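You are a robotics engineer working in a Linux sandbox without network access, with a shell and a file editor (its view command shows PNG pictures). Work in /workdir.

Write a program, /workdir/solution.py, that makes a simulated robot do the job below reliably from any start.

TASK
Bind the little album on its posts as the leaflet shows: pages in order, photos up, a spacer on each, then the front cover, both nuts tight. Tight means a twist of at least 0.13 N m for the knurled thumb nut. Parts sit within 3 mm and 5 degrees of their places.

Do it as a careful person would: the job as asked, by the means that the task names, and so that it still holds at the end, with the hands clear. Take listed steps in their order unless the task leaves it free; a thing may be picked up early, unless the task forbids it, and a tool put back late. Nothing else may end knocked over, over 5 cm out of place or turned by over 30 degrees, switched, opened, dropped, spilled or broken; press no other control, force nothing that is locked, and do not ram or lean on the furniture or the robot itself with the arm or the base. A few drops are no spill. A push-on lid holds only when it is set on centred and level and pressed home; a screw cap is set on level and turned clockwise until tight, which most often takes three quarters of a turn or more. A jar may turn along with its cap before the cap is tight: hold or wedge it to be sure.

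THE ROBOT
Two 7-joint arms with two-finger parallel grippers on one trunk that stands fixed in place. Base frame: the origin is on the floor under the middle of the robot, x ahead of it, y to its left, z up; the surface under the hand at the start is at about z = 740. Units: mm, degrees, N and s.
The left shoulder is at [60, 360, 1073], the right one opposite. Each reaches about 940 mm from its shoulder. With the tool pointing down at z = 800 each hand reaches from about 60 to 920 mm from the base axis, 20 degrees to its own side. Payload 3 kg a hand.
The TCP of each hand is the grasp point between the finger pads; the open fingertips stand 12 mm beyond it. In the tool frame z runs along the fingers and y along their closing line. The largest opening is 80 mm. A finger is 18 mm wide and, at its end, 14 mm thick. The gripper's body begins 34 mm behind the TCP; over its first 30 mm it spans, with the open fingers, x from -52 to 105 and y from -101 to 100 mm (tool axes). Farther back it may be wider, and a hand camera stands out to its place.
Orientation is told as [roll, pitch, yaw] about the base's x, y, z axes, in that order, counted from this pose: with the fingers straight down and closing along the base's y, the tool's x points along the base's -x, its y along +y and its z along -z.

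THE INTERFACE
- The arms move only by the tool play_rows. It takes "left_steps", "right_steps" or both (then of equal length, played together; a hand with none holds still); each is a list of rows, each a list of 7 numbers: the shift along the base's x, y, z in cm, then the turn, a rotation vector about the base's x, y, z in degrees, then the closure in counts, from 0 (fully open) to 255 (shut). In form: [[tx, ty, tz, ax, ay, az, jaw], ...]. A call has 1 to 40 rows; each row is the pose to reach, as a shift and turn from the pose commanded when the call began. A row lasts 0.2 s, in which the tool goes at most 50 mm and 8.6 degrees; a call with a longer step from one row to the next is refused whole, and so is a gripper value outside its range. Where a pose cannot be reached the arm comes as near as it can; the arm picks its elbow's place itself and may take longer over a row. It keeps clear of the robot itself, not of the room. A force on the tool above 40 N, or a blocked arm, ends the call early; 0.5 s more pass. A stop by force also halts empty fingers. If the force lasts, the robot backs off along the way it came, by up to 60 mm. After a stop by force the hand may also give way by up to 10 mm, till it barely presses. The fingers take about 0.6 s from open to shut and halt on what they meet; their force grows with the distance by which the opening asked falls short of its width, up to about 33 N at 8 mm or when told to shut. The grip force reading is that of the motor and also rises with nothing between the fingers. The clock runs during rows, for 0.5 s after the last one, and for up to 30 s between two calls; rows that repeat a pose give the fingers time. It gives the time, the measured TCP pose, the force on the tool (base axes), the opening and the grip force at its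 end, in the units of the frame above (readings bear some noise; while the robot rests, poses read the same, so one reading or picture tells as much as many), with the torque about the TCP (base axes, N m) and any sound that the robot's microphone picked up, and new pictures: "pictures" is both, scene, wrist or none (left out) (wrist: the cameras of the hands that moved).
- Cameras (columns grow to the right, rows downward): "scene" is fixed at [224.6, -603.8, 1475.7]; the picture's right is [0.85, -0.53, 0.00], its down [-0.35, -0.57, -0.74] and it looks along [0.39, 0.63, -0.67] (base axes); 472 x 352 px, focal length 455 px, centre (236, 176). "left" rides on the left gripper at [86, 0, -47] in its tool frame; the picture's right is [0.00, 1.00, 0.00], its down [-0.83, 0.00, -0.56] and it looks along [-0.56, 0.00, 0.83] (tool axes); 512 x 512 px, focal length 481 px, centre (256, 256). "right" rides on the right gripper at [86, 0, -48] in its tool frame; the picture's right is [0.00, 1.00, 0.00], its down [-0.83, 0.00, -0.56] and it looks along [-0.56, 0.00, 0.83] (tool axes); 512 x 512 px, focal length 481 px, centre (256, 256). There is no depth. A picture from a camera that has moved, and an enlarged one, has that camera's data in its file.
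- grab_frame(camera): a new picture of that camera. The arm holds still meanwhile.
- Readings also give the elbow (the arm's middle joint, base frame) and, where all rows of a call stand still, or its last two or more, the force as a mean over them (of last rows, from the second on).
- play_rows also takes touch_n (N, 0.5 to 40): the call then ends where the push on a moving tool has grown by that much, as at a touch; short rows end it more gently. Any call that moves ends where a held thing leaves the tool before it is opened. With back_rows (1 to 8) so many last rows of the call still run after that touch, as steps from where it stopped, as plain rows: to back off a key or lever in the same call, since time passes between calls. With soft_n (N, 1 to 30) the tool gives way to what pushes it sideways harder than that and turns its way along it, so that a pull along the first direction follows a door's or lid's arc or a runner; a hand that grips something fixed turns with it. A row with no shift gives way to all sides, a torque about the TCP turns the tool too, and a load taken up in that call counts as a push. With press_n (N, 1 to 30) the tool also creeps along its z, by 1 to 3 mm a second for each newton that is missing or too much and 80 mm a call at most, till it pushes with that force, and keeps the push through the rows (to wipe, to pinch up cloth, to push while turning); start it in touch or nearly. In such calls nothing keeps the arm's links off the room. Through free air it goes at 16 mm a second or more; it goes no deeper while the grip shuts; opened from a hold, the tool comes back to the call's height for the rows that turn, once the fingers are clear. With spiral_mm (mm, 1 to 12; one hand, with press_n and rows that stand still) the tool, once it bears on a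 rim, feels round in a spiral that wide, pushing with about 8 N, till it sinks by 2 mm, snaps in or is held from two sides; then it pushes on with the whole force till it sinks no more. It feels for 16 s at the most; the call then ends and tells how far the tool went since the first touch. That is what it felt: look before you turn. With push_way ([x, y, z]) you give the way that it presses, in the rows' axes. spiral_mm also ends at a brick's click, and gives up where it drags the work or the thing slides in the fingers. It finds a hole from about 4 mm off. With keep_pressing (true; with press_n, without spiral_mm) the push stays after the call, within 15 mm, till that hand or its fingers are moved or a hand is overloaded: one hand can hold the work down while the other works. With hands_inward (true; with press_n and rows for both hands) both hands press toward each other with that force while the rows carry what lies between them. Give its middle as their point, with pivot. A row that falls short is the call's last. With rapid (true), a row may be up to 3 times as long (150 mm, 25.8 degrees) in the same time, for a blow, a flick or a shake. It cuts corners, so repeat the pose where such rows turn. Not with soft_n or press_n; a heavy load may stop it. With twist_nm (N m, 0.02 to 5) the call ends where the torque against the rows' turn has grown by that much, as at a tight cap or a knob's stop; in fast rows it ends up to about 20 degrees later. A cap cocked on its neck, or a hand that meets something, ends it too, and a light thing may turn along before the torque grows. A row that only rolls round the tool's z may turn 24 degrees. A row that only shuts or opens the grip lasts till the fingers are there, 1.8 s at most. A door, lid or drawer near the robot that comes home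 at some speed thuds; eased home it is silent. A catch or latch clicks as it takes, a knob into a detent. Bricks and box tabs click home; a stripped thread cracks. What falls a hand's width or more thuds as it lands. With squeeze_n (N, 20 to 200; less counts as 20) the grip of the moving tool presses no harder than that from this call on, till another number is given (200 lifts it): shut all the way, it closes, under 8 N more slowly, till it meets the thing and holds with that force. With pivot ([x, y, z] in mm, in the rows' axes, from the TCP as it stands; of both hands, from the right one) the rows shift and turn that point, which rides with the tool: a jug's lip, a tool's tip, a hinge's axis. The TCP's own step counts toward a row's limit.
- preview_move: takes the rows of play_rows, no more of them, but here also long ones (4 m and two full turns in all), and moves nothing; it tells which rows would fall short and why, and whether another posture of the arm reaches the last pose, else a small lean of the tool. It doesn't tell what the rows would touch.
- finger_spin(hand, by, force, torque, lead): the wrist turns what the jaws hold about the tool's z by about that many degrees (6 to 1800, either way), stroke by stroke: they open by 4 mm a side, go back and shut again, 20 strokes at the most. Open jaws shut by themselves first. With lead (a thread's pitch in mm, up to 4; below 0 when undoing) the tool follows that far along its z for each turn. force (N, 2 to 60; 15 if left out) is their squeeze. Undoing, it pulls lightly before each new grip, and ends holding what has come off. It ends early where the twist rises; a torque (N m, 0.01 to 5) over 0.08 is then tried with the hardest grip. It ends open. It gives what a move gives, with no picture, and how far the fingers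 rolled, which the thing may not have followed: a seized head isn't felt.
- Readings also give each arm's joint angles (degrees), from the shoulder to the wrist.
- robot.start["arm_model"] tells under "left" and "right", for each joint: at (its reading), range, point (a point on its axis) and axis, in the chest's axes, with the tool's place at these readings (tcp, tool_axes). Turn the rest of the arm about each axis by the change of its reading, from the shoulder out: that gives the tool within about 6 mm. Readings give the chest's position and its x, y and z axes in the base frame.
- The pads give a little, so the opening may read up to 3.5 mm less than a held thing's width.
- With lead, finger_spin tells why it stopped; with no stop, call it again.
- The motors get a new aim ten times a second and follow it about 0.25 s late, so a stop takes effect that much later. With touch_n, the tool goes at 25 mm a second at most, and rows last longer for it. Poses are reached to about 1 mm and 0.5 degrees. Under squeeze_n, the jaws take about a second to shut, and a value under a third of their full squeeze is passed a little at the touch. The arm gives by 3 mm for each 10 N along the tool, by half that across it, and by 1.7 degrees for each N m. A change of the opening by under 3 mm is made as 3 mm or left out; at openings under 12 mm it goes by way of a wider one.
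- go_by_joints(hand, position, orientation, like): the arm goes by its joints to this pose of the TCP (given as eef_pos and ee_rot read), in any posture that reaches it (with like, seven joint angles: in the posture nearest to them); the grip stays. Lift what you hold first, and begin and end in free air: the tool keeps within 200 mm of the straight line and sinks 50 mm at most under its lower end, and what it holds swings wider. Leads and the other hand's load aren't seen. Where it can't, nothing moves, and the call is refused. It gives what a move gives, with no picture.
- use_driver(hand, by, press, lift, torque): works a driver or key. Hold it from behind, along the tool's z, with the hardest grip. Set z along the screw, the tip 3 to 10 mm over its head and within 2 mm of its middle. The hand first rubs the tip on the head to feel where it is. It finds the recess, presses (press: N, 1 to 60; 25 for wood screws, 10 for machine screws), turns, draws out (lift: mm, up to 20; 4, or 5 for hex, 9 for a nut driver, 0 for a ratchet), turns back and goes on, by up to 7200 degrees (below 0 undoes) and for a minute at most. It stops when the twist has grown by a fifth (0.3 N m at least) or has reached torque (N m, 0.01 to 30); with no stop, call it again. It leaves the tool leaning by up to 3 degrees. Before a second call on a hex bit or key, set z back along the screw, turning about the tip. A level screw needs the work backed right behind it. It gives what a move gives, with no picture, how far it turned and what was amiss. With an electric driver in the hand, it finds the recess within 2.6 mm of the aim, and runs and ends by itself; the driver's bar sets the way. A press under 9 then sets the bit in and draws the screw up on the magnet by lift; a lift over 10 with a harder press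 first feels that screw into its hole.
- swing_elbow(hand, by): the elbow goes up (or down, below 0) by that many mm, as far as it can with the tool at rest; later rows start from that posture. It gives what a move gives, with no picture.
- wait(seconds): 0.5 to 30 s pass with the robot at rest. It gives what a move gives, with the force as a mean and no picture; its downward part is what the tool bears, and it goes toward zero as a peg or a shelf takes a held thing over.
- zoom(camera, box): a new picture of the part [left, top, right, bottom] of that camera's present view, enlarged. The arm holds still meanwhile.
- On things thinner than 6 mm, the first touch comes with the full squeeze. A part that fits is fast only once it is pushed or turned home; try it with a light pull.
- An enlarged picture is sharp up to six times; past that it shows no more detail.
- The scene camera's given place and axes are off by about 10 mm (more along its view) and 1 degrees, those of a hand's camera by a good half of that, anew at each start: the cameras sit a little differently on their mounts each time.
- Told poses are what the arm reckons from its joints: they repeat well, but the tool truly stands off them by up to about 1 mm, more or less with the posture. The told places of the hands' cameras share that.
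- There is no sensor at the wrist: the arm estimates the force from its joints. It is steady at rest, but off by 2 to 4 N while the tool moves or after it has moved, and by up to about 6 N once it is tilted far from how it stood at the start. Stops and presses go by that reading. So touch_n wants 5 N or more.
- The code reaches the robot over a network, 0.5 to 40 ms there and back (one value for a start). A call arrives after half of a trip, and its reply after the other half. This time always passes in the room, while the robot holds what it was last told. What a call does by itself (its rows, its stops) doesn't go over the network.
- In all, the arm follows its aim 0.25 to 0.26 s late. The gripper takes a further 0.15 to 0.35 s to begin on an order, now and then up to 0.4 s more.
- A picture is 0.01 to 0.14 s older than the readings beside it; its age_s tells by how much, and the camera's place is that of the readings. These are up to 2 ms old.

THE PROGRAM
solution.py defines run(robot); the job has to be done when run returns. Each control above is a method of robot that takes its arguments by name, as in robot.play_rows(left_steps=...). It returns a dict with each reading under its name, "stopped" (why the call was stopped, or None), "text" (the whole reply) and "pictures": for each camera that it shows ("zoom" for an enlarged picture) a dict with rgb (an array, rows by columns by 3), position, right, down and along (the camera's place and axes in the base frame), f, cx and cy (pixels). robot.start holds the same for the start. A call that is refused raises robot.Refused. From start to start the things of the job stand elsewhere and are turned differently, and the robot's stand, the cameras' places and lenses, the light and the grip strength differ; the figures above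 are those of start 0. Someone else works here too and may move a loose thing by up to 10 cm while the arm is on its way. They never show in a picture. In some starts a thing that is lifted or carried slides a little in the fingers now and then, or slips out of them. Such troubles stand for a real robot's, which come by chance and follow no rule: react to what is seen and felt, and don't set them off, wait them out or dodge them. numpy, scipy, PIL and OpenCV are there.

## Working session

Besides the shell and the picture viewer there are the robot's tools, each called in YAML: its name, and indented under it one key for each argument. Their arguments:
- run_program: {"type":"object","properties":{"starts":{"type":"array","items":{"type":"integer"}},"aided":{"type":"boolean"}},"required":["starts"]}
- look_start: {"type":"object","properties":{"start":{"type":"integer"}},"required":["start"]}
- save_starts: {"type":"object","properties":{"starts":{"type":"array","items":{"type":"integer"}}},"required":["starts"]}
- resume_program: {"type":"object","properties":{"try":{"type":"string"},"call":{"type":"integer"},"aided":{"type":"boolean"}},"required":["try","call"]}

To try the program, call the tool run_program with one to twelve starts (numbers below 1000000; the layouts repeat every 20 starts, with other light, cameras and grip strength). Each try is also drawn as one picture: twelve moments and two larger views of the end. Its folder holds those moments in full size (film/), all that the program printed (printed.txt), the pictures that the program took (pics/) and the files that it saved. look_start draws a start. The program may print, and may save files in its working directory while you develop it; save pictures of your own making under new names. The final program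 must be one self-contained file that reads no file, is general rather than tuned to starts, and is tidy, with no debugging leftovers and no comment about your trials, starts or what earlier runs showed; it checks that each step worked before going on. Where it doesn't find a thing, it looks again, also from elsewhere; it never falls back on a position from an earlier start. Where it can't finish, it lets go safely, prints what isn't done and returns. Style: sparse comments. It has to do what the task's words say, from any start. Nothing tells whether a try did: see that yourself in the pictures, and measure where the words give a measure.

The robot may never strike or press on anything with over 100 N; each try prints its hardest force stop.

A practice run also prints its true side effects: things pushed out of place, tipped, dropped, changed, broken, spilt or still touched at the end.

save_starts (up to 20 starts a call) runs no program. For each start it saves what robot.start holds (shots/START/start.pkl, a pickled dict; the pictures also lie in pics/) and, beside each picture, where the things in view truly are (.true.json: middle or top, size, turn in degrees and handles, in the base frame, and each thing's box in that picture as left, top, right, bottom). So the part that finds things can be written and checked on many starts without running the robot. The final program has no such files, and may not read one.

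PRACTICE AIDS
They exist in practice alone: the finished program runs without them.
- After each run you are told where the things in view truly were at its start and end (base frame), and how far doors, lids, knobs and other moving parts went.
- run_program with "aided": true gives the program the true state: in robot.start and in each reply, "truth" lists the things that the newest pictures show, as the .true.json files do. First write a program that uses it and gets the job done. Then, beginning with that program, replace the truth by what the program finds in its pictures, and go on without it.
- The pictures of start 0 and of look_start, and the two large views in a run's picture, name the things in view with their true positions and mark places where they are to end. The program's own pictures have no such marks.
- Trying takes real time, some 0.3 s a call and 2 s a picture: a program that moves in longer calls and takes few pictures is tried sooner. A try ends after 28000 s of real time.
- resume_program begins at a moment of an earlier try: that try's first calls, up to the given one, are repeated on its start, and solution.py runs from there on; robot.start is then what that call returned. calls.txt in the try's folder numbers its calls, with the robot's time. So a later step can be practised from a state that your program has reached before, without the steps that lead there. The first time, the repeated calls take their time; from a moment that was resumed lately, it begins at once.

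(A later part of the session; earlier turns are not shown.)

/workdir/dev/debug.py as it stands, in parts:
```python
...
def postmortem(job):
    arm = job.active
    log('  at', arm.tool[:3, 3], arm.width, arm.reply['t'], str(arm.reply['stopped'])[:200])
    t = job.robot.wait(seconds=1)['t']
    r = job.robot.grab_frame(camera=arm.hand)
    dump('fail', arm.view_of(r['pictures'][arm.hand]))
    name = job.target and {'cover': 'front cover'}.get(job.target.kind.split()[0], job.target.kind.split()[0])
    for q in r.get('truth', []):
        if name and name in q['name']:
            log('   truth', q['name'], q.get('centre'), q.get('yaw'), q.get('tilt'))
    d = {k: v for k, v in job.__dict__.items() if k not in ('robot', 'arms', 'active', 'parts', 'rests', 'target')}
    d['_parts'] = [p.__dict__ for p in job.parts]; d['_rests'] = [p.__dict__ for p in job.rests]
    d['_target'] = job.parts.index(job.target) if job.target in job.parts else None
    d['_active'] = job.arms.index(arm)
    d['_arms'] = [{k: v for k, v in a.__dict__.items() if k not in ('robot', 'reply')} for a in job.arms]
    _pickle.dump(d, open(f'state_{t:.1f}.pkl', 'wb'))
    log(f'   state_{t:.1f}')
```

```bash
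cd /workdir; sed -i "s/'robot', 'arms', 'active', 'parts', 'rests', 'target')/'robot', 'arms', 'active', 'parts', 'rests', 'target', 'stroke')/" dev/debug.py; python3 dev/drops.py 032; cat dev/lg.py; python3 dev/lg.py 032_start1005 6 60 | cut -c1-200
```

```text
page 39 easy 29
   1004 735 [-6, -34, 81] [-8.0, -47.0, 36.0] -90.0 38 1 0 
   1004 735 [42, 232, 52] [48.0, 183.0, 14.0] -89.0 21 1 0 
   1005 735 [0, -1, 81] [-3.0, -7.0, 41.0] -90.0 54 1 0 
   1005 735 [-9, 52, 82] [-49.0, 4.0, 19.0] -89.0 34 2 0 
   1013 635 [-36, 52, 69] [-46.0, 63.0, 16.0] -90.0 26 3 0 
   1013 635 [1, 112, 82] [-0.0, 118.0, 43.0] -91.0 39 1 0 
   1014 734 [-36, -51, 68] [-47.0, -60.0, 22.0] -90.0 41 3 0 
   1016 585 [-45, 61, 65] [-59.0, 72.0, 18.0] -86.0 23 2 0 
   1016 585 [4, 116, 80] [18.0, 129.0, 25.0] -88.0 18 0 1 
   1019 584 [0, 8, 80] [-5.0, 22.0, 50.0] -90.0 38 1 0 
spacer 39 easy 26
   1004 735 [0, 70, 81] [-4.0, 85.0, 42.0] -90.0 33 0 1 
   1005 735 [-10, -74, 55] [-11.0, -87.0, 30.0] 90.0 23 0 1 
   1005 735 [-7, 212, 38] [1.0, 205.0, 12.0] -65.0 14 0 9 FAIL
   1008 734 [-64, -1, 57] [-76.0, 2.0, 2.0] -90.0 0 1 0 
   1008 734 [4, 267, 31] [6.0, 280.0, 8.0] -42.0 6 0 1 
   1013 635 [-50, 0, 60] [-64.0, 1.0, 2.0] -90.0 0 1 0 
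   1013 635 [-10, -21, 50] [-11.0, -34.0, 32.0] 90.0 0 0 1 
   1014 734 [-10, 22, 55] [-11.0, 34.0, 38.0] -90.0 0 0 1 
   1016 585 [-140, 0, 35] [-151.0, -1.0, 7.0] -90.0 36 3 2 
   1016 585 [17, 0, 81] [12.0, -0.0, 51.0] -90.0 68 7 0 
   1017 684 [-38, 0, 64] [-50.0, 0.0, 2.0] -90.0 0 1 1 
   1017 684 [-9, -162, 41] [-4.0, -169.0, 2.0] 88.0 0 0 1 
   1017 684 [8, 1, 81] [3.0, 1.0, 45.0] -91.0 0 0 1 
cover 15 easy 6
   1014 734 [1, -111, 80] [7.0, -116.0, 37.0] -89.0 27 0 1 
   1019 584 [0, -2, 82] [-66.0, 14.0, 10.0] -91.0 16 2 1 
   2000 685 [1, -49, 80] [-8.0, -103.0, 37.0] -89.0 27 21 6 
   2000 685 [-28, -152, 67] [-32.0, -163.0, 11.0] -90.0 7 0 1 
   2003 585 [36, -161, 68] [42.0, -173.0, 11.0] -90.0 17 1 0 
   2003 585 [36, -161, 68] [43.0, -173.0, 11.0] -90.0 18 1 0 
   2006 784 [-1, -38, 84] [-1.0, -35.0, 60.0] -90.0 17 1 0 
   2011 735 [0, -22, 81] [-13.0, -36.0, 52.0] -90.0 1 0 1 
   2011 735 [-33, 166, 52] [-36.0, 178.0, 12.0] -90.0 0 0 1 
nut 28 easy 17
   1004 735 [19, -50, 91] [nan, nan, nan] None None 0 0 FAIL
   1008 734 [-66, -39, 62] [nan, nan, nan] None None 0 0 FAIL
   1013 635 [19, -50, 91] [nan, nan, nan] None None 0 0 FAIL
   1014 734 [-34, -43, 80] [nan, nan, nan] None None 0 0 FAIL
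   1016 585 [15, -48, 92] [nan, nan, nan] None None 0 0 FAIL
   1017 684 [-31, 44, 81] [-43.0, 43.0, 5.0] -105.0 0 8 9 FAIL
   1019 584 [-54, -40, 81] [nan, nan, nan] None None 0 0 FAIL
   2000 685 [-23, 66, 82] [-27.0, 69.0, 59.0] -51.0 179 0 1 FAIL
   2003 585 [19, -50, 91] [nan, nan, nan] None None 0 0 FAIL
   2006 784 [-34, -44, 80] [nan, nan, nan] None None 0 0 FAIL
   2011 735 [2, -47, 89] [nan, nan, nan] None None 0 0 FAIL
import sys,re
# lg.py run from_drop_index nlines [pattern]
L=open('/workdir/runs/%s/log.txt'%sys.argv[1]).read().split('\n')
drops=[i for i,l in enumerate(L) if 'DROP' in l]
k=sys.argv[2]
i0=drops[int(k)] if not k.startswith('v') else next(i for i,l in enumerate(L) if '[%s]'%k[1:] in l)
skip=sys.argv[4] if len(sys.argv)>4 else r'^  at |dropped for practice|   truth|home|enter|  down|state_'
out=[re.sub(r' +',' ',re.sub(r'(\d\.\d)\d',r'\1',l)).replace('[ ','[')[:135] for l in L[i0:] if not re.search(skip,l)]
print('\n'.join(out[:int(sys.argv[3])]))
DROP teal 20 24 [735.2 -71.2 835.2]
[125][126][127] found teal [721.3 -76.5 791.3] -91.2 0.9 1.6
 true teal album page [720.0, -77.0, 794.0] -91.0 0
teal right 7.3 [0. -0.7 9.9] [0. 0.0 -1. ] t 852.3
[128] loc teal [721.0 -76.8 791.3] -91.4 0.6 0.9
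[129] loc teal [721.0 -76.9 791.1] -91.3 0.5 0.9
[130] held [0.9 -0.0 0.2 1. 0.3 -0. ] 0.9 57.1
[131] held [-0.0 -0.0 -0.0 -0.1 -0.0 -0. ] 0.8 57.1
[132] held [0.0 -0.0 -0.0 -0.0 -0.0 0.0] 0.8 57.1
[133] seat [0.4 0.1 0.3 0.4 0.0 0.0] 0.8
spacer left 3.5 [-17.4 0. 3.9] [0.2 0. -0.9] t 877.3
[134] loc spacer [755.3 255.3 764. ] -0.1 0.3 0.9
[135] loc spacer [755.5 255.3 763.7] -0.1 0.3 0.9
[136] held [-0.1 -0.5 -0.0 -0.0 0.1 -0.1] 0.9 17.3
DROP spacer 13 43 [728.7 141.7 791.6]
[138][139][140] found spacer [736.7 135.1 764.4] 114.8 14.8 1.7
 true spacer strip [737.0, 135.0, 766.0] -65.0 14
spacer left relay [585.8 140.1] 14.5 [-64.9 -0. 12.3] [-0.1 0. -0.9] t 915.2
[141] loc spacer [737. 134.8 762.9] 114.8 14.7 0.8
[142] loc spacer [736.8 135.1 763.4] 114.9 14.3 0.9
[143] held [0.0 0.6 -0.0 -0.8 0.1 -0.5] 0.9 17.3
[144] held [0.1 -0.0 -0.3 -0.4 0.3 -0.0] 0.9 17.3
spacer right 1.3 [0. 0. 4.] [0. 0. -1.] t 939.7
 unwound [6.7 -30.1 -21.8 148.3 -12.6 60.6 -6.2] [-0.1 -0.1 0.4 -0.2 -0.0 -0. ] None
[145] loc spacer [585.5 140.2 764.9] 89.9 0.2 0.8
[146] loc spacer [585.5 139.6 764.8] 89.8 0.2 0.9
[147] held [0.1 0.4 -0.0 -0.0 0.0 -0.0] 1.0 17.3
[148] held [-0.3 0.0 0.2 0.0 0.3 -0.1 ] 0.9 17.3
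[149] held [0.3 0.0 0.1 0.0 -0.6 0.1] 0.8 17.3
[150] seat [1.4 -0.8 14.2 -1.7 -0.2 0.0] 0.8
[151] seat [1.5 -1.0 14.9 -1.5 -0.0 0.0] 0.9
[152] seat [1.5 -1. 14.7 -1.4 -0.0 0.0] 0.9
[153] seat [1.4 -0.8 14.6 -1.1 0.0 0.1] 0.8
TROUBLE the spacer is not seen flat on the stack
[155][156][157] found spacer [756.9 -68.1 808.7] 89.8 0.1 1.5
 true spacer strip [756.0, -68.0, 810.0] -90.0 0
[158] seat [1.8 -0.8 14.9 -0.1 0.1 0.0] 0.8
[159] seat [1.5 -0.8 14.9 0.0 0.0 -0.0] 0.8
[160] seat [1.8 -1.1 14.4 0.1 0.0 -0.0] 0.8
[161] seat [1.4 -1.1 14.8 0.1 -0.2 -0.0] 0.8
TROUBLE the spacer is not seen flat on the stack
[163][164][165] found spacer [757.3 -68.1 808.7] 89.8 0.6 1.5
 true spacer strip [756.0, -68.0, 810.0] -90.0 0
[166] seat [1.7 -1.1 14.8 0.3 0.0 0.0] 0.8
[167] seat [1.4 -1.0 14.9 0.3 0.1 -0.0] 0.9
[168] seat [1.7 -1.2 14.7 0.2 0.0 -0.0] 0.8
[169] seat [1.5 -1.3 14.9 0.2 -0.1 -0.0] 0.8
TROUBLE the spacer is not seen flat on the stack
[171][172][173] found spacer [757.3 -68.0 808.8] 89.8 0.4 1.5
 true spacer strip [756.0, -68.0, 810.0] -90.0 0
[174] seat [1.7 -1.3 14.7 0.3 0.2 -0. ] 0.8
[175] seat [1.7 -1.2 14.7 0.2 0.0 -0.0] 0.8
[176] seat [1.6 -1.0 14.8 0.2 0.1 -0.0] 0.8
[177] seat [1.7 -1.0 14.8 0.1 -0.2 0.0] 0.8
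TROUBLE the spacer is not seen flat on the stack
[179][180][181] found spacer [757.1 -67.9 809.1] 89.8 0.4 1.5
 true spacer strip [756.0, -68.0, 810.0] -90.0 0
[182] seat [2.0 -1.2 14.4 -0.6 -0.0 -0. ] 0.9
[183] seat [1.4 -0.9 14.6 -0.6 0.0 0.0] 0.9
[184] seat [1.8 -1.2 14.8 -0.5 0.1 -0.0] 0.8
```

```bash
cd /workdir; wc -l dev/p1_vision.py dev/p2_arm.py dev/p3_job.py dev/debug.py; cat dev/p2_arm.py
```

```text
  564 dev/p1_vision.py
  182 dev/p2_arm.py
 1154 dev/p3_job.py
   37 dev/debug.py
 1937 total


SIDE = {'left': 1.0, 'right': -1.0}
TIPS = 12.0
# the hand camera's nominal pose in the tool frame
MOUNT = {hand: pose([85.9, 0.05, z], np.column_stack([[0, 1, 0], unit([-0.8268, 0, -0.5625]), unit([-0.5625, 0, 0.8268])]))
         for hand, z in (('left', -47.2), ('right', -47.9))}
STRETCH = 712.0
SHORT = 'out of reach'


def attitude(yaw, lean=(0, 0)):
    """Tool axes: turned by yaw about the vertical, then leaning by a level rotation vector."""
    return Rotation.from_rotvec([lean[0], lean[1], 0], degrees=True).as_matrix() @ turn(UP, yaw) @ DOWN


def yaw_and_lean(R):
    axis = np.cross(-UP, R[:, 2])
    lean = unit(axis)[:2] * np.degrees(np.arccos(np.clip(-R[2, 2], -1, 1)))
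    return heading(attitude(0, lean).T @ R) * -1, lean


class Arm:
    """One arm. Poses are 4 x 4, in the frame in which its camera's place is told."""

    def __init__(self, robot, hand):
        self.robot, self.hand, self.side = robot, hand, SIDE[hand]
        start = robot.start
        self.shoulder = np.array(start['chest position']) + np.array(start['arm_model'][hand]['point'][0])
        self.roll_range = start['arm_model'][hand]['range'][6]
        self.shift, self.skew, self.looks = np.zeros(3), np.zeros(3), 0
        self.fix, self.grey = np.eye(4), None
        self.floor, self.album = BOARD_Z, None
        self.take(start)
        self.note_camera(start['pictures'][hand])
        self.aim = self.tool
        self.jaw = self.counts(self.width)

    @staticmethod
    def counts(width):
        return float(np.clip(round(255 * (1 - width / 80)), 0, 255))

    def take(self, reply):
        self.reply = reply
        R = Rotation.from_euler('xyz', reply[self.hand + '_ee_rot'], degrees=True).as_matrix() @ DOWN
        self.reading = pose(reply[self.hand + '_eef_pos'], R)
        self.width = reply[self.hand + '_width']
        self.force = np.array(reply[self.hand + '_ft_force'])
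        self.joints = np.array(reply[self.hand + '_joint angles'])

    @property
    def tool(self):
        return pose(self.reading[:3, 3] + self.shift, twist(np.r_[0, 0, 0, self.skew])[:3, :3] @ self.reading[:3, :3])

    def note_camera(self, pic):
        T = pose(pic['position'], np.column_stack([pic['right'], pic['down'], pic['along']])) @ inv(MOUNT[self.hand])
        self.looks += 1
        k = max(0.25, 1 / self.looks)
        self.shift += k * (T[:3, 3] - self.reading[:3, 3] - self.shift)
        self.skew += k * (untwist(pose(R=T[:3, :3] @ self.reading[:3, :3].T))[3:] - self.skew)

    def view_of(self, pic):
        tool = self.tool
        w = self.width / 2
        boxes = [[(x, s * y, z) for x in (-a, a) for y in ys for z in zs] for s in (-1, 1)
                 for a, ys, zs in ((10.5, (w - 2.5, w + 16), (-12, TIPS + 1)), (13, (w + 1, w + 32), (-34, -8)))]
        view = View(pic, self.fix, self.grey, [apply(tool, b) for b in boxes])
        view.tool = view.told @ inv(MOUNT[self.hand])
        return view

    def look(self, around=None, size=None):
        """A new picture; enlarged to `size` mm around a point if one is given."""
        pic = self.robot.grab_frame(camera=self.hand)['pictures'][self.hand] if around is None else None
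        if pic is None:
            T = self.tool @ MOUNT[self.hand] @ self.fix
            Q = apply(inv(T), around)
            f = self.robot.start['pictures'][self.hand]['f']
            half = np.clip(size / 2 * f / Q[2], 43, 256)
            u, v = np.clip(Q[:2] / Q[2] * f + 256, half, 512 - half)
            box = [int(u - half), int(v - half), int(u - half) + int(2 * half), int(v - half) + int(2 * half)]
            pic = self.robot.zoom(camera=self.hand, box=box)['pictures']['zoom']
        self.note_camera(pic)
        return self.view_of(pic)

    def posture(self, T):
        """How far the wrist is from the shoulder, and the last joint's angle, for a tool pose."""
        z = T[:3, 2]
        flange = T[:3, 3] - 207 * z - self.shoulder
        wrist = flange
        for _ in range(4):
            d = np.linalg.norm(wrist)
            bend = np.arccos(np.clip((d * d + 393 ** 2 - 327 ** 2) / (2 * d * 393), -1, 1)) + 0.21
            ray = wrist / d
            forearm = ray * np.cos(bend) - unit(UP - ray * ray[2]) * np.sin(bend)
            out = unit(forearm - z * (forearm @ z) + 0.3 * unit(flange * [1, 1, 0]) * max(0, forearm @ z - 0.8) / 0.2)
            wrist = flange - 88 * unit(out - z * (out @ z))
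        roll = self.side * np.degrees(np.arctan2(-np.cross(out, -T[:3, 0]) @ z, out @ -T[:3, 0]))
        middle = np.mean(self.roll_range)
        return np.linalg.norm(wrist), middle + wrap(roll - middle)

    def reaches(self, T, spare=0.0):
        stretch, roll = self.posture(T)
        return 230 < stretch < STRETCH - spare and self.roll_range[0] + 10 < roll < self.roll_range[1] - 10

    def within_reach(self, T):
        """The same pose, leaning toward the shoulder as far as the arm needs it to."""
        axis = np.cross(T[:3, 3] - self.shoulder, UP)
        for lean in np.arange(0, 40, 0.5):
            X = pose(T[:3, 3], turn(axis, lean) @ T[:3, :3])
            if self.posture(X)[0] < STRETCH:
                break
        return X

    def yaw_of(self, T):
        """A pose's yaw, unwound the way the last joint has to turn to get there."""
        yaw = yaw_and_lean(T[:3, :3])[0]
        d = T[:3, 3] - self.shoulder
        near = np.degrees(np.arctan2(d[1], d[0])) + self.side * self.posture(T)[1]
        return near + wrap(yaw - near)

    def line(self, A, B, speed=40.0, spin=8.0):
        """Poses from A to B, drawn toward the shoulder where the straight way is out of reach."""
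        ya, yb = self.yaw_of(A), self.yaw_of(B)
        la, lb = yaw_and_lean(A[:3, :3])[1], yaw_and_lean(B[:3, :3])[1]
        d = B[:3, 3] - A[:3, 3]
        n = int(np.ceil(max(np.linalg.norm(d) / speed, (abs(yb - ya) + np.linalg.norm(lb - la)) / spin, 1e-6)))
        steps = np.ones(n) if n < 3 else np.r_[0.4, np.ones(n - 1), 0.5, 0.1]
        limit = max(STRETCH, self.posture(A)[0], self.posture(B)[0]) + 0.5
        path = []
        for k in np.cumsum(steps) / steps.sum():
            T = pose(A[:3, 3] + k * d, attitude(ya + k * (yb - ya), la + k * (lb - la)))
            path.append(moved(T, max(0, self.posture(T)[0] - limit) * unit((self.shoulder - T[:3, 3]) * [1, 1, 0])))
        return path

    def play(self, path, **options):
        """Plays poses as rows. Gives why the arm did not get to the last one, or None."""
        path = list(path)
        while path:
            rows = []
            for T in path[:40]:
                w = untwist(pose(R=T[:3, :3] @ self.aim[:3, :3].T))[3:]
                if rows and np.linalg.norm(w) > 160:
                    break
                rows.append([float(v) for v in (*(T[:3, 3] - self.aim[:3, 3]) / 10, *w, self.jaw)])
            try:
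                self.take(self.robot.play_rows(**{self.hand + '_steps': rows}, **options))
            except self.robot.Refused as refusal:
                return str(refusal)
            self.aim, path = path[len(rows) - 1], path[len(rows):]
            short = 'out of reach' in self.reply['text'] and np.abs(untwist(inv(self.aim) @ self.tool)).max() > 2
            if self.reply['stopped'] or short:
                self.aim = self.tool
                if self.reply['stopped'] or not path:
                    return self.reply['stopped'] or SHORT
                path = self.line(self.aim, path[0]) + path[1:]
        return None

    def go(self, *targets, speed=40.0, hold=1, **options):
        path = [self.aim]
        for T in targets:
            path += self.line(path[-1], T, speed)
        return self.play(path[1:] + path[-1:] * hold, **options)

    def unwind(self):
        """Goes back to a posture like that of the start, with the hand staying where it is, pointing down."""
        with contextlib.suppress(self.robot.Refused):
            self.take(self.robot.go_by_joints(hand=self.hand, position=(self.aim[:3, 3] - self.shift).tolist(),
                                              orientation=[0, 0, 0], like=self.robot.start[self.hand + '_joint angles']))
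            log('  unwound', self.joints, untwist(inv(self.aim) @ self.tool), self.reply['stopped'])
            if self.reply['stopped']:
                self.aim = self.tool

    def holds(self, kind):
        return abs(self.width + 1.2 - width_of(kind)) < 3.4

    def set_jaw(self, width, rows=4, **options):
        self.jaw = self.counts(width)
        return self.play([self.aim] * rows, **options)


def moved(T, d):
    return pose(d) @ T
```

```bash
cd /workdir; sed -n 1,520p dev/p3_job.py
```

```text
BOARD_Z, REST_HIGH, JIG_HIGH = 754.0, 10.0, 12.0
PITCH, TIGHT = 0.8, 0.13
EASY = 6.0
COUNTS = {**dict.fromkeys(PAGES + ('cover', 'back'), 1), 'spacer': 5, 'nut': 2}
NAMES = {'cover': 'front cover', 'back': 'back cover', 'spacer': 'spacer', 'nut': 'nut'}


class Trouble(Exception):
    pass


class Part:
    def __init__(self, kind, T):
        self.kind, self.T, self.sure = kind, T, False

    def grasp(self, G):
        """The tool's pose for a grip. Where the part slopes across its width, the hand stays upright."""
        return upright(self.T, self.kind) @ G


def upright(T, kind):
    """A part's pose, rolled level about its length and lowered to its lower edge."""
    slope = np.arctan2(T[2, 1], T[2, 2])
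    return moved(T @ pose(R=turn([1, 0, 0], -np.degrees(slope))), -abs(np.sin(slope)) * width_of(kind) / 2 * UP)


def name_of(kind):
    return NAMES.get(kind.split()[0], kind.split()[0] + ' page')


def level(T, z=None):
    return pose([T[0, 3], T[1, 3], T[2, 3] if z is None else z], turn(UP, heading(T)))


def slab(T, x, y, z, step=4.0):
    """Points all over a rectangle of a frame."""
    gx, gy = (np.linspace(a, b, int((b - a) / step) + 2) for a, b in (x, y))
    return apply(T, np.stack(np.meshgrid(gx, gy, [z]), -1).reshape(-1, 3))


def shape_of(part):
    a, b = length_of(part.kind) / 2, width_of(part.kind) / 2
    top = thickness_of(part.kind)
    photos = [slab(part.T, (-70, 70), (-26, 7), top + PHOTO)] if part.kind in PAGES else []
    return np.concatenate([slab(part.T, (-a, a), (-b, b), z) for z in (0, top)] + photos)


def sunk(part, points, floor):
    """How far a sighted pose lies inside the floor or the things under it."""
    Q = apply(inv(part.T), points)
    under = np.all(np.abs(Q[:, :2]) < [length_of(part.kind) / 2 - 2, width_of(part.kind) / 2 - 2], 1) & (Q[:, 2] < 4)
    return max(Q[under, 2].max(initial=0), floor - shape_of(part)[:, 2].min())


def room_under(tool, narrow, wide, points, floor):
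    """How far the hand could sink before it meets points or floor, the jaws anywhere between two widths."""
    Q = apply(inv(tool), points)
    a, b = narrow / 2, wide / 2
    boxes = [(-52, 105, -101, 101, -34)]
    for half, y0, y1, z in ((9, a, b + 14, TIPS), (13, a + 2, b + 32, -8)):
        boxes += [(-half, half, y0, y1, z), (-half, half, -y1, -y0, z)]
    room = np.inf
    for x0, x1, y0, y1, z in boxes:
        under = (Q[:, 0] > x0 - 2) & (Q[:, 0] < x1 + 2) & (Q[:, 1] > y0 - 2) & (Q[:, 1] < y1 + 2)
        corners = apply(tool, [(x, y, z) for x in (x0, x1) for y in (y0, y1)])
        room = min(room, Q[under, 2].min(initial=np.inf) - z, corners[:, 2].min() - floor)
    return room


def lowered(tool, points, floor, most):
    """A pose of the shut hand, let down toward points or floor by `most` at the most, and how far that is."""
    depth = 0.0
    for _ in range(5):
        room = room_under(moved(tool, -depth * UP), 0, 0, points, floor) - 1
        if abs(room) < 0.3 or room > 0 and depth == most:
            return moved(tool, -depth * UP), depth
        depth = min(most, depth + room * -tool[2, 2])
    return tool, -np.inf


def grip_pose(kind, along, spin, lean, cant, under):
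    """The tool in a part's frame. It leans about its closing line and cants about the part's length."""
    R = turn([1, 0, 0], cant) @ turn(UP, spin) @ turn([0, 1, 0], lean) @ DOWN
    t = thickness_of(kind)
    return pose(np.array([along, 0, t / 2]) - (TIPS - under - t / 2) * R[:, 2], R)


@functools.cache
def grips_for(kind):
    """All ways to hold a part, the plainest first, as (cost, tool in the part's frame, whether it is deep)."""
    if kind == 'nut':
        options = [(0, spin, lean, 0, under, 0.4 * (-under - 2)) for spin in range(0, 360, 15)
                   for lean in (0, 8, -8, 16, -16) for under in (-2, -4)]
    else:
        depths = {8: 0, 6: 1, 4: 2.5, 2: 4, 0.5: 6, -0.6: 8}
        alongs = (0, 17, -17, 54, -54, 66, -66) if kind == 'spacer' else (0, 15, -15, 30, -30, 45, -45, 58, -58)
        # a shallow grip that leans holds by the fingers' lower corners
        options = [(along, spin, lean, cant, under - 9 * np.tan(np.radians(abs(lean))) * (under < 1), depths[under])
                   for along in alongs for spin in (0, 180) for lean in (0, 6, -6, 12, -12, 18, -18, 26, -26, 35)
                   for cant in (0, 2.5, -2.5, 5, -5) for under in depths
                   if under - width_of(kind) / 2 * np.sin(np.radians(abs(cant))) > -0.7]
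    grips = []
    for along, spin, lean, cant, under, cost in options:
        G = grip_pose(kind, along, spin, lean, cant, under)
        in_view = LENGTH / 2 - along * G[0, 0]
        cost += 0.03 * abs(along) + 0.12 * abs(lean) + 0.5 * abs(cant) + 0.08 * max(0, 55 - in_view)
        grips.append((cost, G, kind == 'nut' or under > 1))
    return sorted(grips, key=lambda grip: grip[0])


class Job:
    def __init__(self, robot):
        self.robot = robot
        self.arms = [Arm(robot, hand) for hand in ('right', 'left')]
        self.parts, self.rests = [], []
        self.album, self.height = None, thickness_of('back')
        self.active, self.target, self.held = None, None, None
        self.stack, self.twists, self.futile, self.doubt = ['back'], {}, [], False
        self.chance = np.random.default_rng(0)

    # Moving

    def move(self, arm, *targets, **options):
        stop = arm.go(*targets, **options)
        if stop:
            raise Trouble(f'the {arm.hand} arm stopped: {stop[:110]}')

    def travel(self, arm, T, **options):
        """Goes to a pose over the top of everything on the board, with the other arm out of the way."""
        if self.active is not arm:
            for other in self.arms:
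                if other is not arm:
                    self.park(other)
            self.active = arm
        self.cross(arm, T, **options)

    def cross(self, arm, T, **options):
        high = arm.floor + 95
        way = [moved(X, (high - X[2, 3]) * UP) for X in (arm.aim, T) if X[2, 3] < high]
        stop = arm.go(*way, T, **options)
        if stop and stop != SHORT:
            raise Trouble(f'the {arm.hand} arm stopped: {stop[:110]}')

    def park(self, arm):
        T = pose([430, 470 * arm.side, 1060], attitude(0))
        if np.abs(arm.aim - T).max() > 0.1:
            self.cross(arm, T)
        if abs(arm.joints[0]) > 40 and np.abs(arm.aim - T).max() < 0.1:
            arm.unwind()

    def freshen(self, arm):
        """The hand's told place is less true once the arm has wound far from the posture it was calibrated in."""
        if abs(arm.joints[0]) > 60:
            self.park(arm)

    def home_in(self, arm, target, holes, close):
        """Comes down to a pose, and again with a corrected aim while the holes (tool frame) are off."""
        aim = target
        for _ in range(5):
            self.move(arm, moved(aim, 6 * UP), speed=10, hold=0)
            self.move(arm, aim, speed=3)
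            miss = np.linalg.norm((apply(arm.tool, holes) - apply(target, holes))[:, :2], axis=1).max()
            if miss < close:
                break
            aim = aim @ twist(0.5 * untwist(inv(arm.tool) @ target))
        log('  home', _, miss)

    # Looking

    def overview(self, arm, x, y):
        self.travel(arm, pose([x, y, 1130], attitude(0, (0, 12))))
        view = arm.look()
        dump('over', view)
        if arm.grey is None:
            arm.grey = view.grey
        return view

    def sightings(self, view, kinds, centre, half, floor):
        found = []
        for kind in kinds:
            z = floor + (0 if kind == 'nut' else REST_HIGH)
            for score, T in spot_parts(view, kind, centre, half, z, COUNTS[kind] + 1, 2.0 if kind == 'nut' else 3.0):
                if kind == 'nut':
                    T, fit = fit_part([view], kind, T, (6, 6, 1, 0.1, 0.1, 0.1), (5, 3, 1.5, 1.0))
                else:
                    T, fit = fit_part([view], kind, T, (8, 8, 8, 3, 3, 8), (7, 4, 2.5, 1.6, 1.0))
                if score > 0.55 and fit > 0.6 and not (kind == 'nut' and self.behind_post(view, T)):
                    found.append((score + fit, Part(kind, T)))
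        return found

    def behind_post(self, view, T):
        """Whether a spot is seen in line with the tip of a post."""
        if self.album is None:
            return False
        tips = self.post_tips(self.album)
        return np.linalg.norm(view.hit(view.px(apply(T, [0, 0, NUT_H / 2])), tips[0, 2] - 4) - tips, axis=1).min() < 16

    def note(self, sightings, known):
        """Adds the best sightings to the known loose parts. A part that was not seen is still reckoned where it was."""
        fresh = [part for _, part in sorted(sightings, key=lambda s: (s[1].kind == 'nut', -s[0]))]
        old, self.parts = [part for part in self.parts if part not in known], list(known)
        for part in fresh + old:
            others = self.parts + [Part('back', self.album)] if self.album is not None else self.parts
            taken = False
            for other in others:
                x, y, _ = np.abs(apply(inv(other.T), part.T[:3, 3]))
                if part.kind == 'nut' or other.kind == 'back':
                    taken |= x < length_of(other.kind) / 2 + 5 and y < width_of(other.kind) / 2 + 5 and (
                        part in fresh or other.kind == 'nut')
                elif other.kind == part.kind:
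                    taken |= x < 60 and y < width_of(other.kind) / 2 + 5 and abs(other.T[:3, 0] @ part.T[:3, 0]) > 0.97
            have = sum(other.kind.split()[0] == part.kind.split()[0] for other in self.parts)
            if not taken and have + self.stack.count(part.kind.split()[0]) < COUNTS[part.kind.split()[0]]:
                self.parts.append(part)

    def survey(self, shift=(0, 0), known=()):
        """Looks over the whole board for the parts that are still loose."""
        right, left = self.arms
        kinds = [kind for kind in COUNTS if self.stack.count(kind) < COUNTS[kind]] + ['back'] * (self.album is None)
        spots = [(left, 520, 200), (right, 520, -360), (right, 520, -80)]
        if self.album is not None:
            x, y = self.album[:2, 3] + [-130, 0]
            spots = [(left, x, y + 270), (left if y > -50 else right, x, y), (right, x, y - 270)]
        found = []
        for arm, x, y in spots:
            view = self.overview(arm, x + shift[0], y + shift[1])
            found += self.sightings(view, kinds, view.hit(view.c + [0, -30], arm.floor), 270, arm.floor)
        backs = [s for s in found if s[1].kind == 'back']
        if backs:
            self.album = level(max(backs, key=lambda s: s[0])[1].T, BOARD_Z + JIG_HIGH)
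        self.note([s for s in found if s[1].kind != 'back'], known)
        log('parts', [(p.kind, *p.T[:3, 3].round().astype(int).tolist()) for p in self.parts])

    def read_leaflet(self, arm):
        x, y = self.album[:2, 3]
        for back, aside in ((60, 0), (90, -50), (90, 50), (20, 0)):
            self.travel(arm, arm.within_reach(pose([x - back, y + aside, 1120], attitude(0, (0, -20)))))
            view = arm.look()
            dump('leaflet', view, album=self.album)
            order = page_order(view, self.album[:3, 3] + [210, 0, 0])
            if order:
                return order
        raise Trouble('the leaflet could not be read')

    def calibrate(self, arm):
        """Finds how the camera sits on the hand, and the board's height, by looking at the parts from several sides."""
        pages = [part for part in self.parts if width_of(part.kind) > 30]
        page = min(pages, key=lambda part: np.linalg.norm(part.T[:2, 3] - [620, 250 * arm.side]))
        x, y = page.T[:2, 3]
        own = -90 * arm.side
        views = []
        for yaw, back, high, pitch in ((0, -55, 170, 25), (0, -5, 140, 0), (-0.7 * own, 10, 135, 0), (own, 15, 135, 0)):
            self.travel(arm, pose([x, y, arm.floor + high] + attitude(yaw)[:, 0] * back, attitude(yaw, (0, pitch))), hold=2)
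            views.append(arm.look())
        seen = []
        for view in views:
            for part in self.parts:
                if part.kind != 'nut' and view.shows(view.px(apply(part.T, outline(part.kind)[0]))).mean() > 0.45:
                    T, fit = fit_part([view], part.kind, part.T, (12, 12, 8, 1.5, 1.5, 3), COARSE, (35, 35, 15, 0, 0, 4))
                    if fit > 0.75:
                        seen.append((part, part_edges(view, part.kind, T, 0.7)))
        parts = list({part: 0 for part, _ in seen})

        def place(part, x):
            i = 6 + 4 * parts.index(part)
            return pose(part.T[:3, 3] + x[i:i + 3], turn(UP, heading(part.T) + x[i + 3]))

        def residuals(x):
            for view in views:
                view.set_fix(twist(x[:6]))
            return np.concatenate([e.misfit(place(part, x)) for part, e in seen]), np.concatenate([e.w for _, e in seen])

        sigma = np.r_[8, 8, 8, 1, 1, 1, [20, 20, 20, 5] * len(parts)]
        x0 = solve(residuals, np.zeros(len(sigma)), sigma, 30, 4)[0]
        x, spread = solve(lambda v: residuals(x0 + v), -x0, sigma, 1.2)
        x = x + x0
        r = residuals(x)[0]
        arm.fix = twist(x[:6])
        arm.floor = np.median([place(part, x)[2, 3] for part in parts]) - REST_HIGH
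        log('calib', arm.hand, x[:6], spread[:3], np.median(np.abs(r)), len(seen), arm.floor)
        self.feel_board(arm, page)

    def feel_board(self, arm, page):
        """Feels the board with the fingertips beside a page, and corrects the camera's height by that."""
        arm.jaw = arm.counts(80)
        if not self.locate(arm, page):
            return
        flip = 180 * (arm.side * page.T[1, 0] > 0)
        T = level(page.T, arm.floor) @ grip_pose(page.kind, 0, flip, 0, 0, 0)
        if not arm.reaches(T) or room_under(T, 80, 80, self.obstacles(arm, page), arm.floor - 8) < 6:
            return
        felt = []
        for _ in range(4):
            self.move(arm, moved(T, 18 * UP), moved(T, 5 * UP), speed=10)
            if arm.go(moved(T, -7 * UP), speed=1, touch_n=6):
                felt.append(arm.tool[2, 3] - TIPS - 0.4 - arm.floor)
            if len(felt) > 1 and abs(felt[-1] - felt[-2]) < 0.6:
                error = np.mean(felt[-2:])
                arm.fix = pose(-error * MOUNT[arm.hand][2, :3]) @ arm.fix
                arm.floor += error
                break
        log('  felt', np.array(felt), arm.floor)
        self.move(arm, moved(T, 30 * UP), speed=10)

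    def find_posts(self, arm):
        """Measures the album by its posts, with the hand turned as it is when it brings a part."""
        def stand(yaw, eye):
            R = attitude(yaw)
            return arm.within_reach(pose(eye - R @ (MOUNT[arm.hand] @ arm.fix)[:3, 3], R))

        def look(T):
            self.travel(arm, T, hold=2)
            view = arm.look()
            dump('posts', view)
            return view

        def fit_posts(views, T, reaches):
            return refine(lambda X, reach: [post_edges(v, X, self.height, reach) for v in views], T,
                          (5, 5, 0.01, 0.01, 0.01, 2), reaches)

        self.freshen(arm)
        T = level(self.album, arm.floor + JIG_HIGH)
        if all(other.album is None for other in self.arms):
            view = look(stand(0, T[:3, 3] + [-95, 0, 175]))
            T = fit_part([view], 'back', T, (12, 12, 0.1, 0.01, 0.01, 3), COARSE, (30, 30, 0, 0, 0, 5))[0]
            T = max((fit_posts([view], T @ pose(R=turn(UP, a)), (3, 1.6, 1.0)) for a in (0, 180)), key=lambda f: f[1])[0]
        end = arm.side * np.sign(T[1, 0])
        for away in (88, 100, 76):
            stands = [stand(heading(T) + 90 + 90 * end, apply(T, [end * away, y, POST_TOP + 97])) for y in (22, -18)]
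            if tilt(stands[0]) > 24:
                return
            found, fit = fit_posts([look(X) for X in stands], T, (5, 3, 1.6, 1.0, 0.7))
            log('album', arm.hand, found[:3, 3], heading(found), fit, tilt(stands[0]))
            if fit > 0.4:
                self.album = arm.album = found
                return
        raise Trouble('the posts are not in sight')

    def locate(self, arm, part, reaches=COARSE):
        """Looks at a part from where the arm is, and says whether it lies about where it was."""
        view = arm.look()
        dump('loc_' + part.kind, view, T=part.T)
        if part.kind == 'nut':
            T, fit = fit_part([view], 'nut', level(part.T), (8, 8, 0.1, 0.1, 0.1, 0.1), reaches, (35, 35, 0, 0, 0, 0))
        else:
            T, fit = fit_part([view], part.kind, part.T, (8, 8, 5, 3, 3, 8), reaches, (35, 35, 8, 0, 0, 25))
        log('  loc', part.kind, T[:3, 3], heading(T), tilt(T), fit)
        if fit > 0.55:
            part.T = level(T) if tilt(T) < 2.5 else T
            for rest in self.rests:
                if rest.kind == part.kind and not rest.sure and np.linalg.norm(rest.T[:3, 3] - T[:3, 3]) < 8:
                    rest.T, rest.sure = level(T), True
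        return fit > 0.55

    def in_hand(self, arm, part):
        """The pose of the held part in the tool's frame."""
        kind, name = part.kind, name_of(part.kind)
        if not arm.holds(kind):
            raise Trouble(f'the {name} is not in the fingers')
        view = arm.look()
        dump('held_' + kind, view, H=self.held)
        T, fit = fit_held(view, kind, self.held)
        slide = untwist(inv(view.tool @ self.held) @ T)
        log('  held', slide, fit, arm.width)
        if fit > 0.35:
            self.held = inv(view.tool) @ T
            if np.abs(slide)[[0, 4]].max() > 10:
                raise Trouble(f'the {name} slid in the fingers')
        elif kind != 'nut':
            raise Trouble(f'the {name} is not seen well in the fingers')
        return self.held

    # Planning

    def obstacles(self, arm, skip=None):
        """Points on the album, the loose parts, their rests and the space where the leaflet stands."""
        A = level(self.album, arm.floor + JIG_HIGH)
        points = [slab(A, (-83, 83), (-38, 38), 4), slab(A, (-74, 74), (-29, 29), self.height)]
        points += [slab(A, (x - 3, x + 3), (17, 23), POST_TOP) for x in (-HOLE_X, HOLE_X)]
        points += [shape_of(part) for part in self.parts if part is not skip]
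        if self.stack[-1] in PAGES:
            points.append(slab(A, (-70, 70), (-26, 7), self.height + PHOTO))
        for rest in self.rests:
            y = 13 if rest.kind == 'spacer' else 21
            points += [slab(level(rest.T, arm.floor), (x - 4, x + 4), (-y, y), REST_HIGH) for x in (-35, 35)]
        points += [slab(pose(A[:3, 3] + [165, 0, 0], turn([0, 1, 0], -63)), (-10, 280), (-270, 270), 0, 12)]
        return np.concatenate(points)

    def seats(self, arm, kind, post=None):
        """The poses in which a part may end on the stack."""
        if kind == 'nut':
            return [arm.album @ pose([post, hole_y('back'), POST_TOP - 5], turn(UP, a)) for a in range(0, 360, 30)]
        return [arm.album @ pose([0, hole_y('back') - hole_y(kind), self.height], turn(UP, a))
                for a in ((0, 180) if kind == 'spacer' else (0,))]

    @staticmethod
    def strain(arm, T):
        """How awkward a tool pose is; infinite out of reach."""
        if not arm.reaches(T):
            return np.inf
        stretch, roll = arm.posture(T)
        return 0.004 * max(0, -T[1, 3] * arm.side) + 0.004 * abs(roll - 45) + 0.01 * max(0, stretch - 680)

    def repeats(self, T):
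        """How often a grip or push at this pose has been tried in vain on the present part."""
        return sum(np.linalg.norm((X - T)[:3, 3]) < 12 and np.trace(X[:3, :3].T @ T[:3, :3]) > 2.85 for X in self.futile)

    def best_seat(self, arm, seats, G, start):
        """The cost of the best seat and its number. The camera is to be on the arm's own side."""
        costs = []
        for T in seats:
            X = T @ G
            turned = 1 - arm.side * X[1, 0]
            if len(seats) > 2 or turned < 1:
                costs.append(self.strain(arm, X) + turned + 0.6 * (1 - X[:3, 0] @ start[:3, 0]))
            else:
                costs.append(np.inf)
        return min(costs), int(np.argmin(costs))

    def plan(self, part, post=None, bound=np.inf, direct=True, arms=None, skip=None):
        """The best (cost, arm, grip) that takes a part, and if direct also brings it to the album."""
        best = (bound, None, None)
        size, slope = width_of(part.kind), abs(part.T[2, 1])
        for arm in arms or self.arms:
            if slope > (0.26 if size > 30 else 0.47) or direct and (arm.album is None or slope > 0.06):
                continue
            points = self.obstacles(arm, skip or part)
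            points = points[np.linalg.norm(points - part.T[:3, 3], axis=1) < 230]
            frame = moved(part.grasp(np.eye(4)), sunk(part, points, arm.floor) * UP)
            seats = self.seats(arm, part.kind, post) if direct else None
            for cost, G, deep in grips_for(part.kind):
                if cost >= best[0]:
                    break
                T = frame @ G
                cost += self.strain(arm, T) + 5 * self.repeats(T) if deep or not direct else np.inf
                if cost < best[0] and direct:
                    cost += self.best_seat(arm, seats, G, T)[0]
                if cost < best[0] and room_under(T, size + 4, size + 12, points, arm.floor) > 0.3:
                    best = (cost, arm, G)
        return best

    def places(self, arm, part):
        """The poses in which a part can lie on a free pair of rests, or a nut on the bare board."""
        if part.kind == 'nut':
            taken = cKDTree(self.obstacles(arm, part)[:, :2])
            spots = level(self.album, arm.floor)[:3, 3] + [(x, y, 0) for x in (-110, -80) for y in range(-120, 121, 40)]
            return [pose(p, turn(UP, yaw)) for p in spots if taken.query(p[:2])[0] > 24 for yaw in range(0, 360, 30)]
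        others = [shape_of(other) for other in self.parts if other is not part]
        rests = [rest for rest in self.rests if rest.sure and width_of(rest.kind) >= width_of(part.kind) and
                 all(np.any(np.abs(apply(inv(rest.T), P))[:, :2] > [80, width_of(part.kind) / 2 + 22], axis=1).all()
                     for P in others)]
        high = REST_HIGH + PHOTO * (part.kind in map(UNDERSIDE.get, PAGES))
        return [level(rest.T, arm.floor + high) @ pose(R=turn(UP, flip)) for rest in rests for flip in (0, 180)]

    def on_rests(self, part):
        return tilt(part.T) < 5 and any(np.all(np.abs(apply(inv(rest.T), part.T[:3, 3])) < [30, 30, 4]) for rest in self.rests)

    def relay(self, part, bound):
        """The best (cost, arm, grip, place) that brings a part to free rests, from where it can go to the album."""
        best = (bound, None, None, None)
        size = width_of(part.kind)
        for arm in self.arms:
            taking, _, G = self.plan(part, bound=best[0] - 3, direct=False, arms=[arm])
            points = self.obstacles(arm, part)
            for T in self.places(arm, part) if G is not None else ():
                cost = 3 + taking + self.strain(arm, T @ G) + 0.004 * np.linalg.norm(T[:3, 3] - part.T[:3, 3])
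                cost += 0.3 * (1 - T[:3, 0] @ part.T[:3, 0])
                if cost < best[0] and room_under(T @ G, size + 4, size + 10, points, arm.floor) > 0.3:
                    onward, other, _ = self.plan(Part(part.kind, T), bound=best[0] - cost, skip=part)
                    if other:
                        best = (cost + onward, arm, G, T)
        return best

    def straddle(self, part):
        """An arm and a pose, in the part's frame, from which the farther finger can draw the end of a far part in."""
        size = width_of(part.kind)
        arm = min(self.arms, key=lambda arm: np.linalg.norm(arm.shoulder - part.T[:3, 3]))
        points = self.obstacles(arm, part)
        for skew in (0, 10, -10, 15, -15, 20, -20):
            span = size / np.cos(np.radians(skew)) + 18 * abs(np.tan(np.radians(skew)))
            for _, G, _ in grips_for(part.kind):
                if abs(G[2, 1]) < 0.05 and (abs(G[0, 3]) > 40 or part.kind == 'nut'):
                    T = part.grasp(pose(G[:3, 3], turn(UP, skew) @ G[:3, :3]))
                    way = T[:3, 1] * np.sign(T[:3, 1] @ (arm.shoulder - T[:3, 3]))
                    T = moved(T, (38 - span / 2) * way)
                    if arm.reaches(T) and room_under(T, size + 4, 80, points, arm.floor) > 0.5:
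                        return arm, inv(part.grasp(np.eye(4))) @ T
        return None, None

    def pushes(self, arm, part):
        """Ways for the shut fingers to push a part by an edge, as (how much freer it would lie, poses, the push)."""
        a, b = length_of(part.kind) / 2, width_of(part.kind) / 2
        points = self.obstacles(arm, part)
        points = points[np.linalg.norm(points - part.T[:3, 3], axis=1) < 260]
        T = moved(part.T, sunk(part, points, arm.floor) * UP)
        shape, flat = slab(T, (-a, a), (-b, b), 0), level(T)
        rests = np.array([rest.T[:2, 3] for rest in self.rests])

        def lie(P):
            """How hemmed in the part would be at points P, and which obstacles it would be up against."""
            apart, i = cKDTree(P[:, :2]).query(points[:, :2], distance_upper_bound=40)
            middle = P[:, :2].mean(0)
            far = min(np.linalg.norm(middle - other.shoulder[:2]) for other in self.arms) - 680
            out = np.abs(middle - np.clip(middle, rests.min(0), rests.max(0))).sum()
            crowd = np.maximum(0, 1 - apart / 40).sum() + 15 * out + 3 * max(0, far)
            return crowd, (apart < 3) & (points[:, 2] > P[np.minimum(i, len(P) - 1), 2] + 1.5)

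        before, touched = lie(shape)
        spots = [(k * a, s * b, 0, -s) for s in (-1, 1) for k in (0, 0.45, -0.45, 0.85, -0.85)]
        for x, y, dx, dy in spots + [(a, 0, -1, 0), (-a, 0, 1, 0)]:
            way, edge = flat[:3, :2] @ [dx, dy], apply(T, [x, y, 0]) + thickness_of(part.kind) * T[2, 2] * UP
            lever = x * abs(dy) / (a * a / 3)
            share = (1 + lever * apply(inv(flat), shape)[:, :1]) / (1 + lever * x)
            push = pose(edge, turn(UP, np.degrees(np.arctan2(way[1], way[0]))))
            gains, tried = [], self.repeats(push)
            for s in range(0, 106, 5):
                crowd, met = lie(shape + s * share * way)
                gains.append((before - crowd) * 0.3 ** tried - 40 * tried - 0.3 * s)
```

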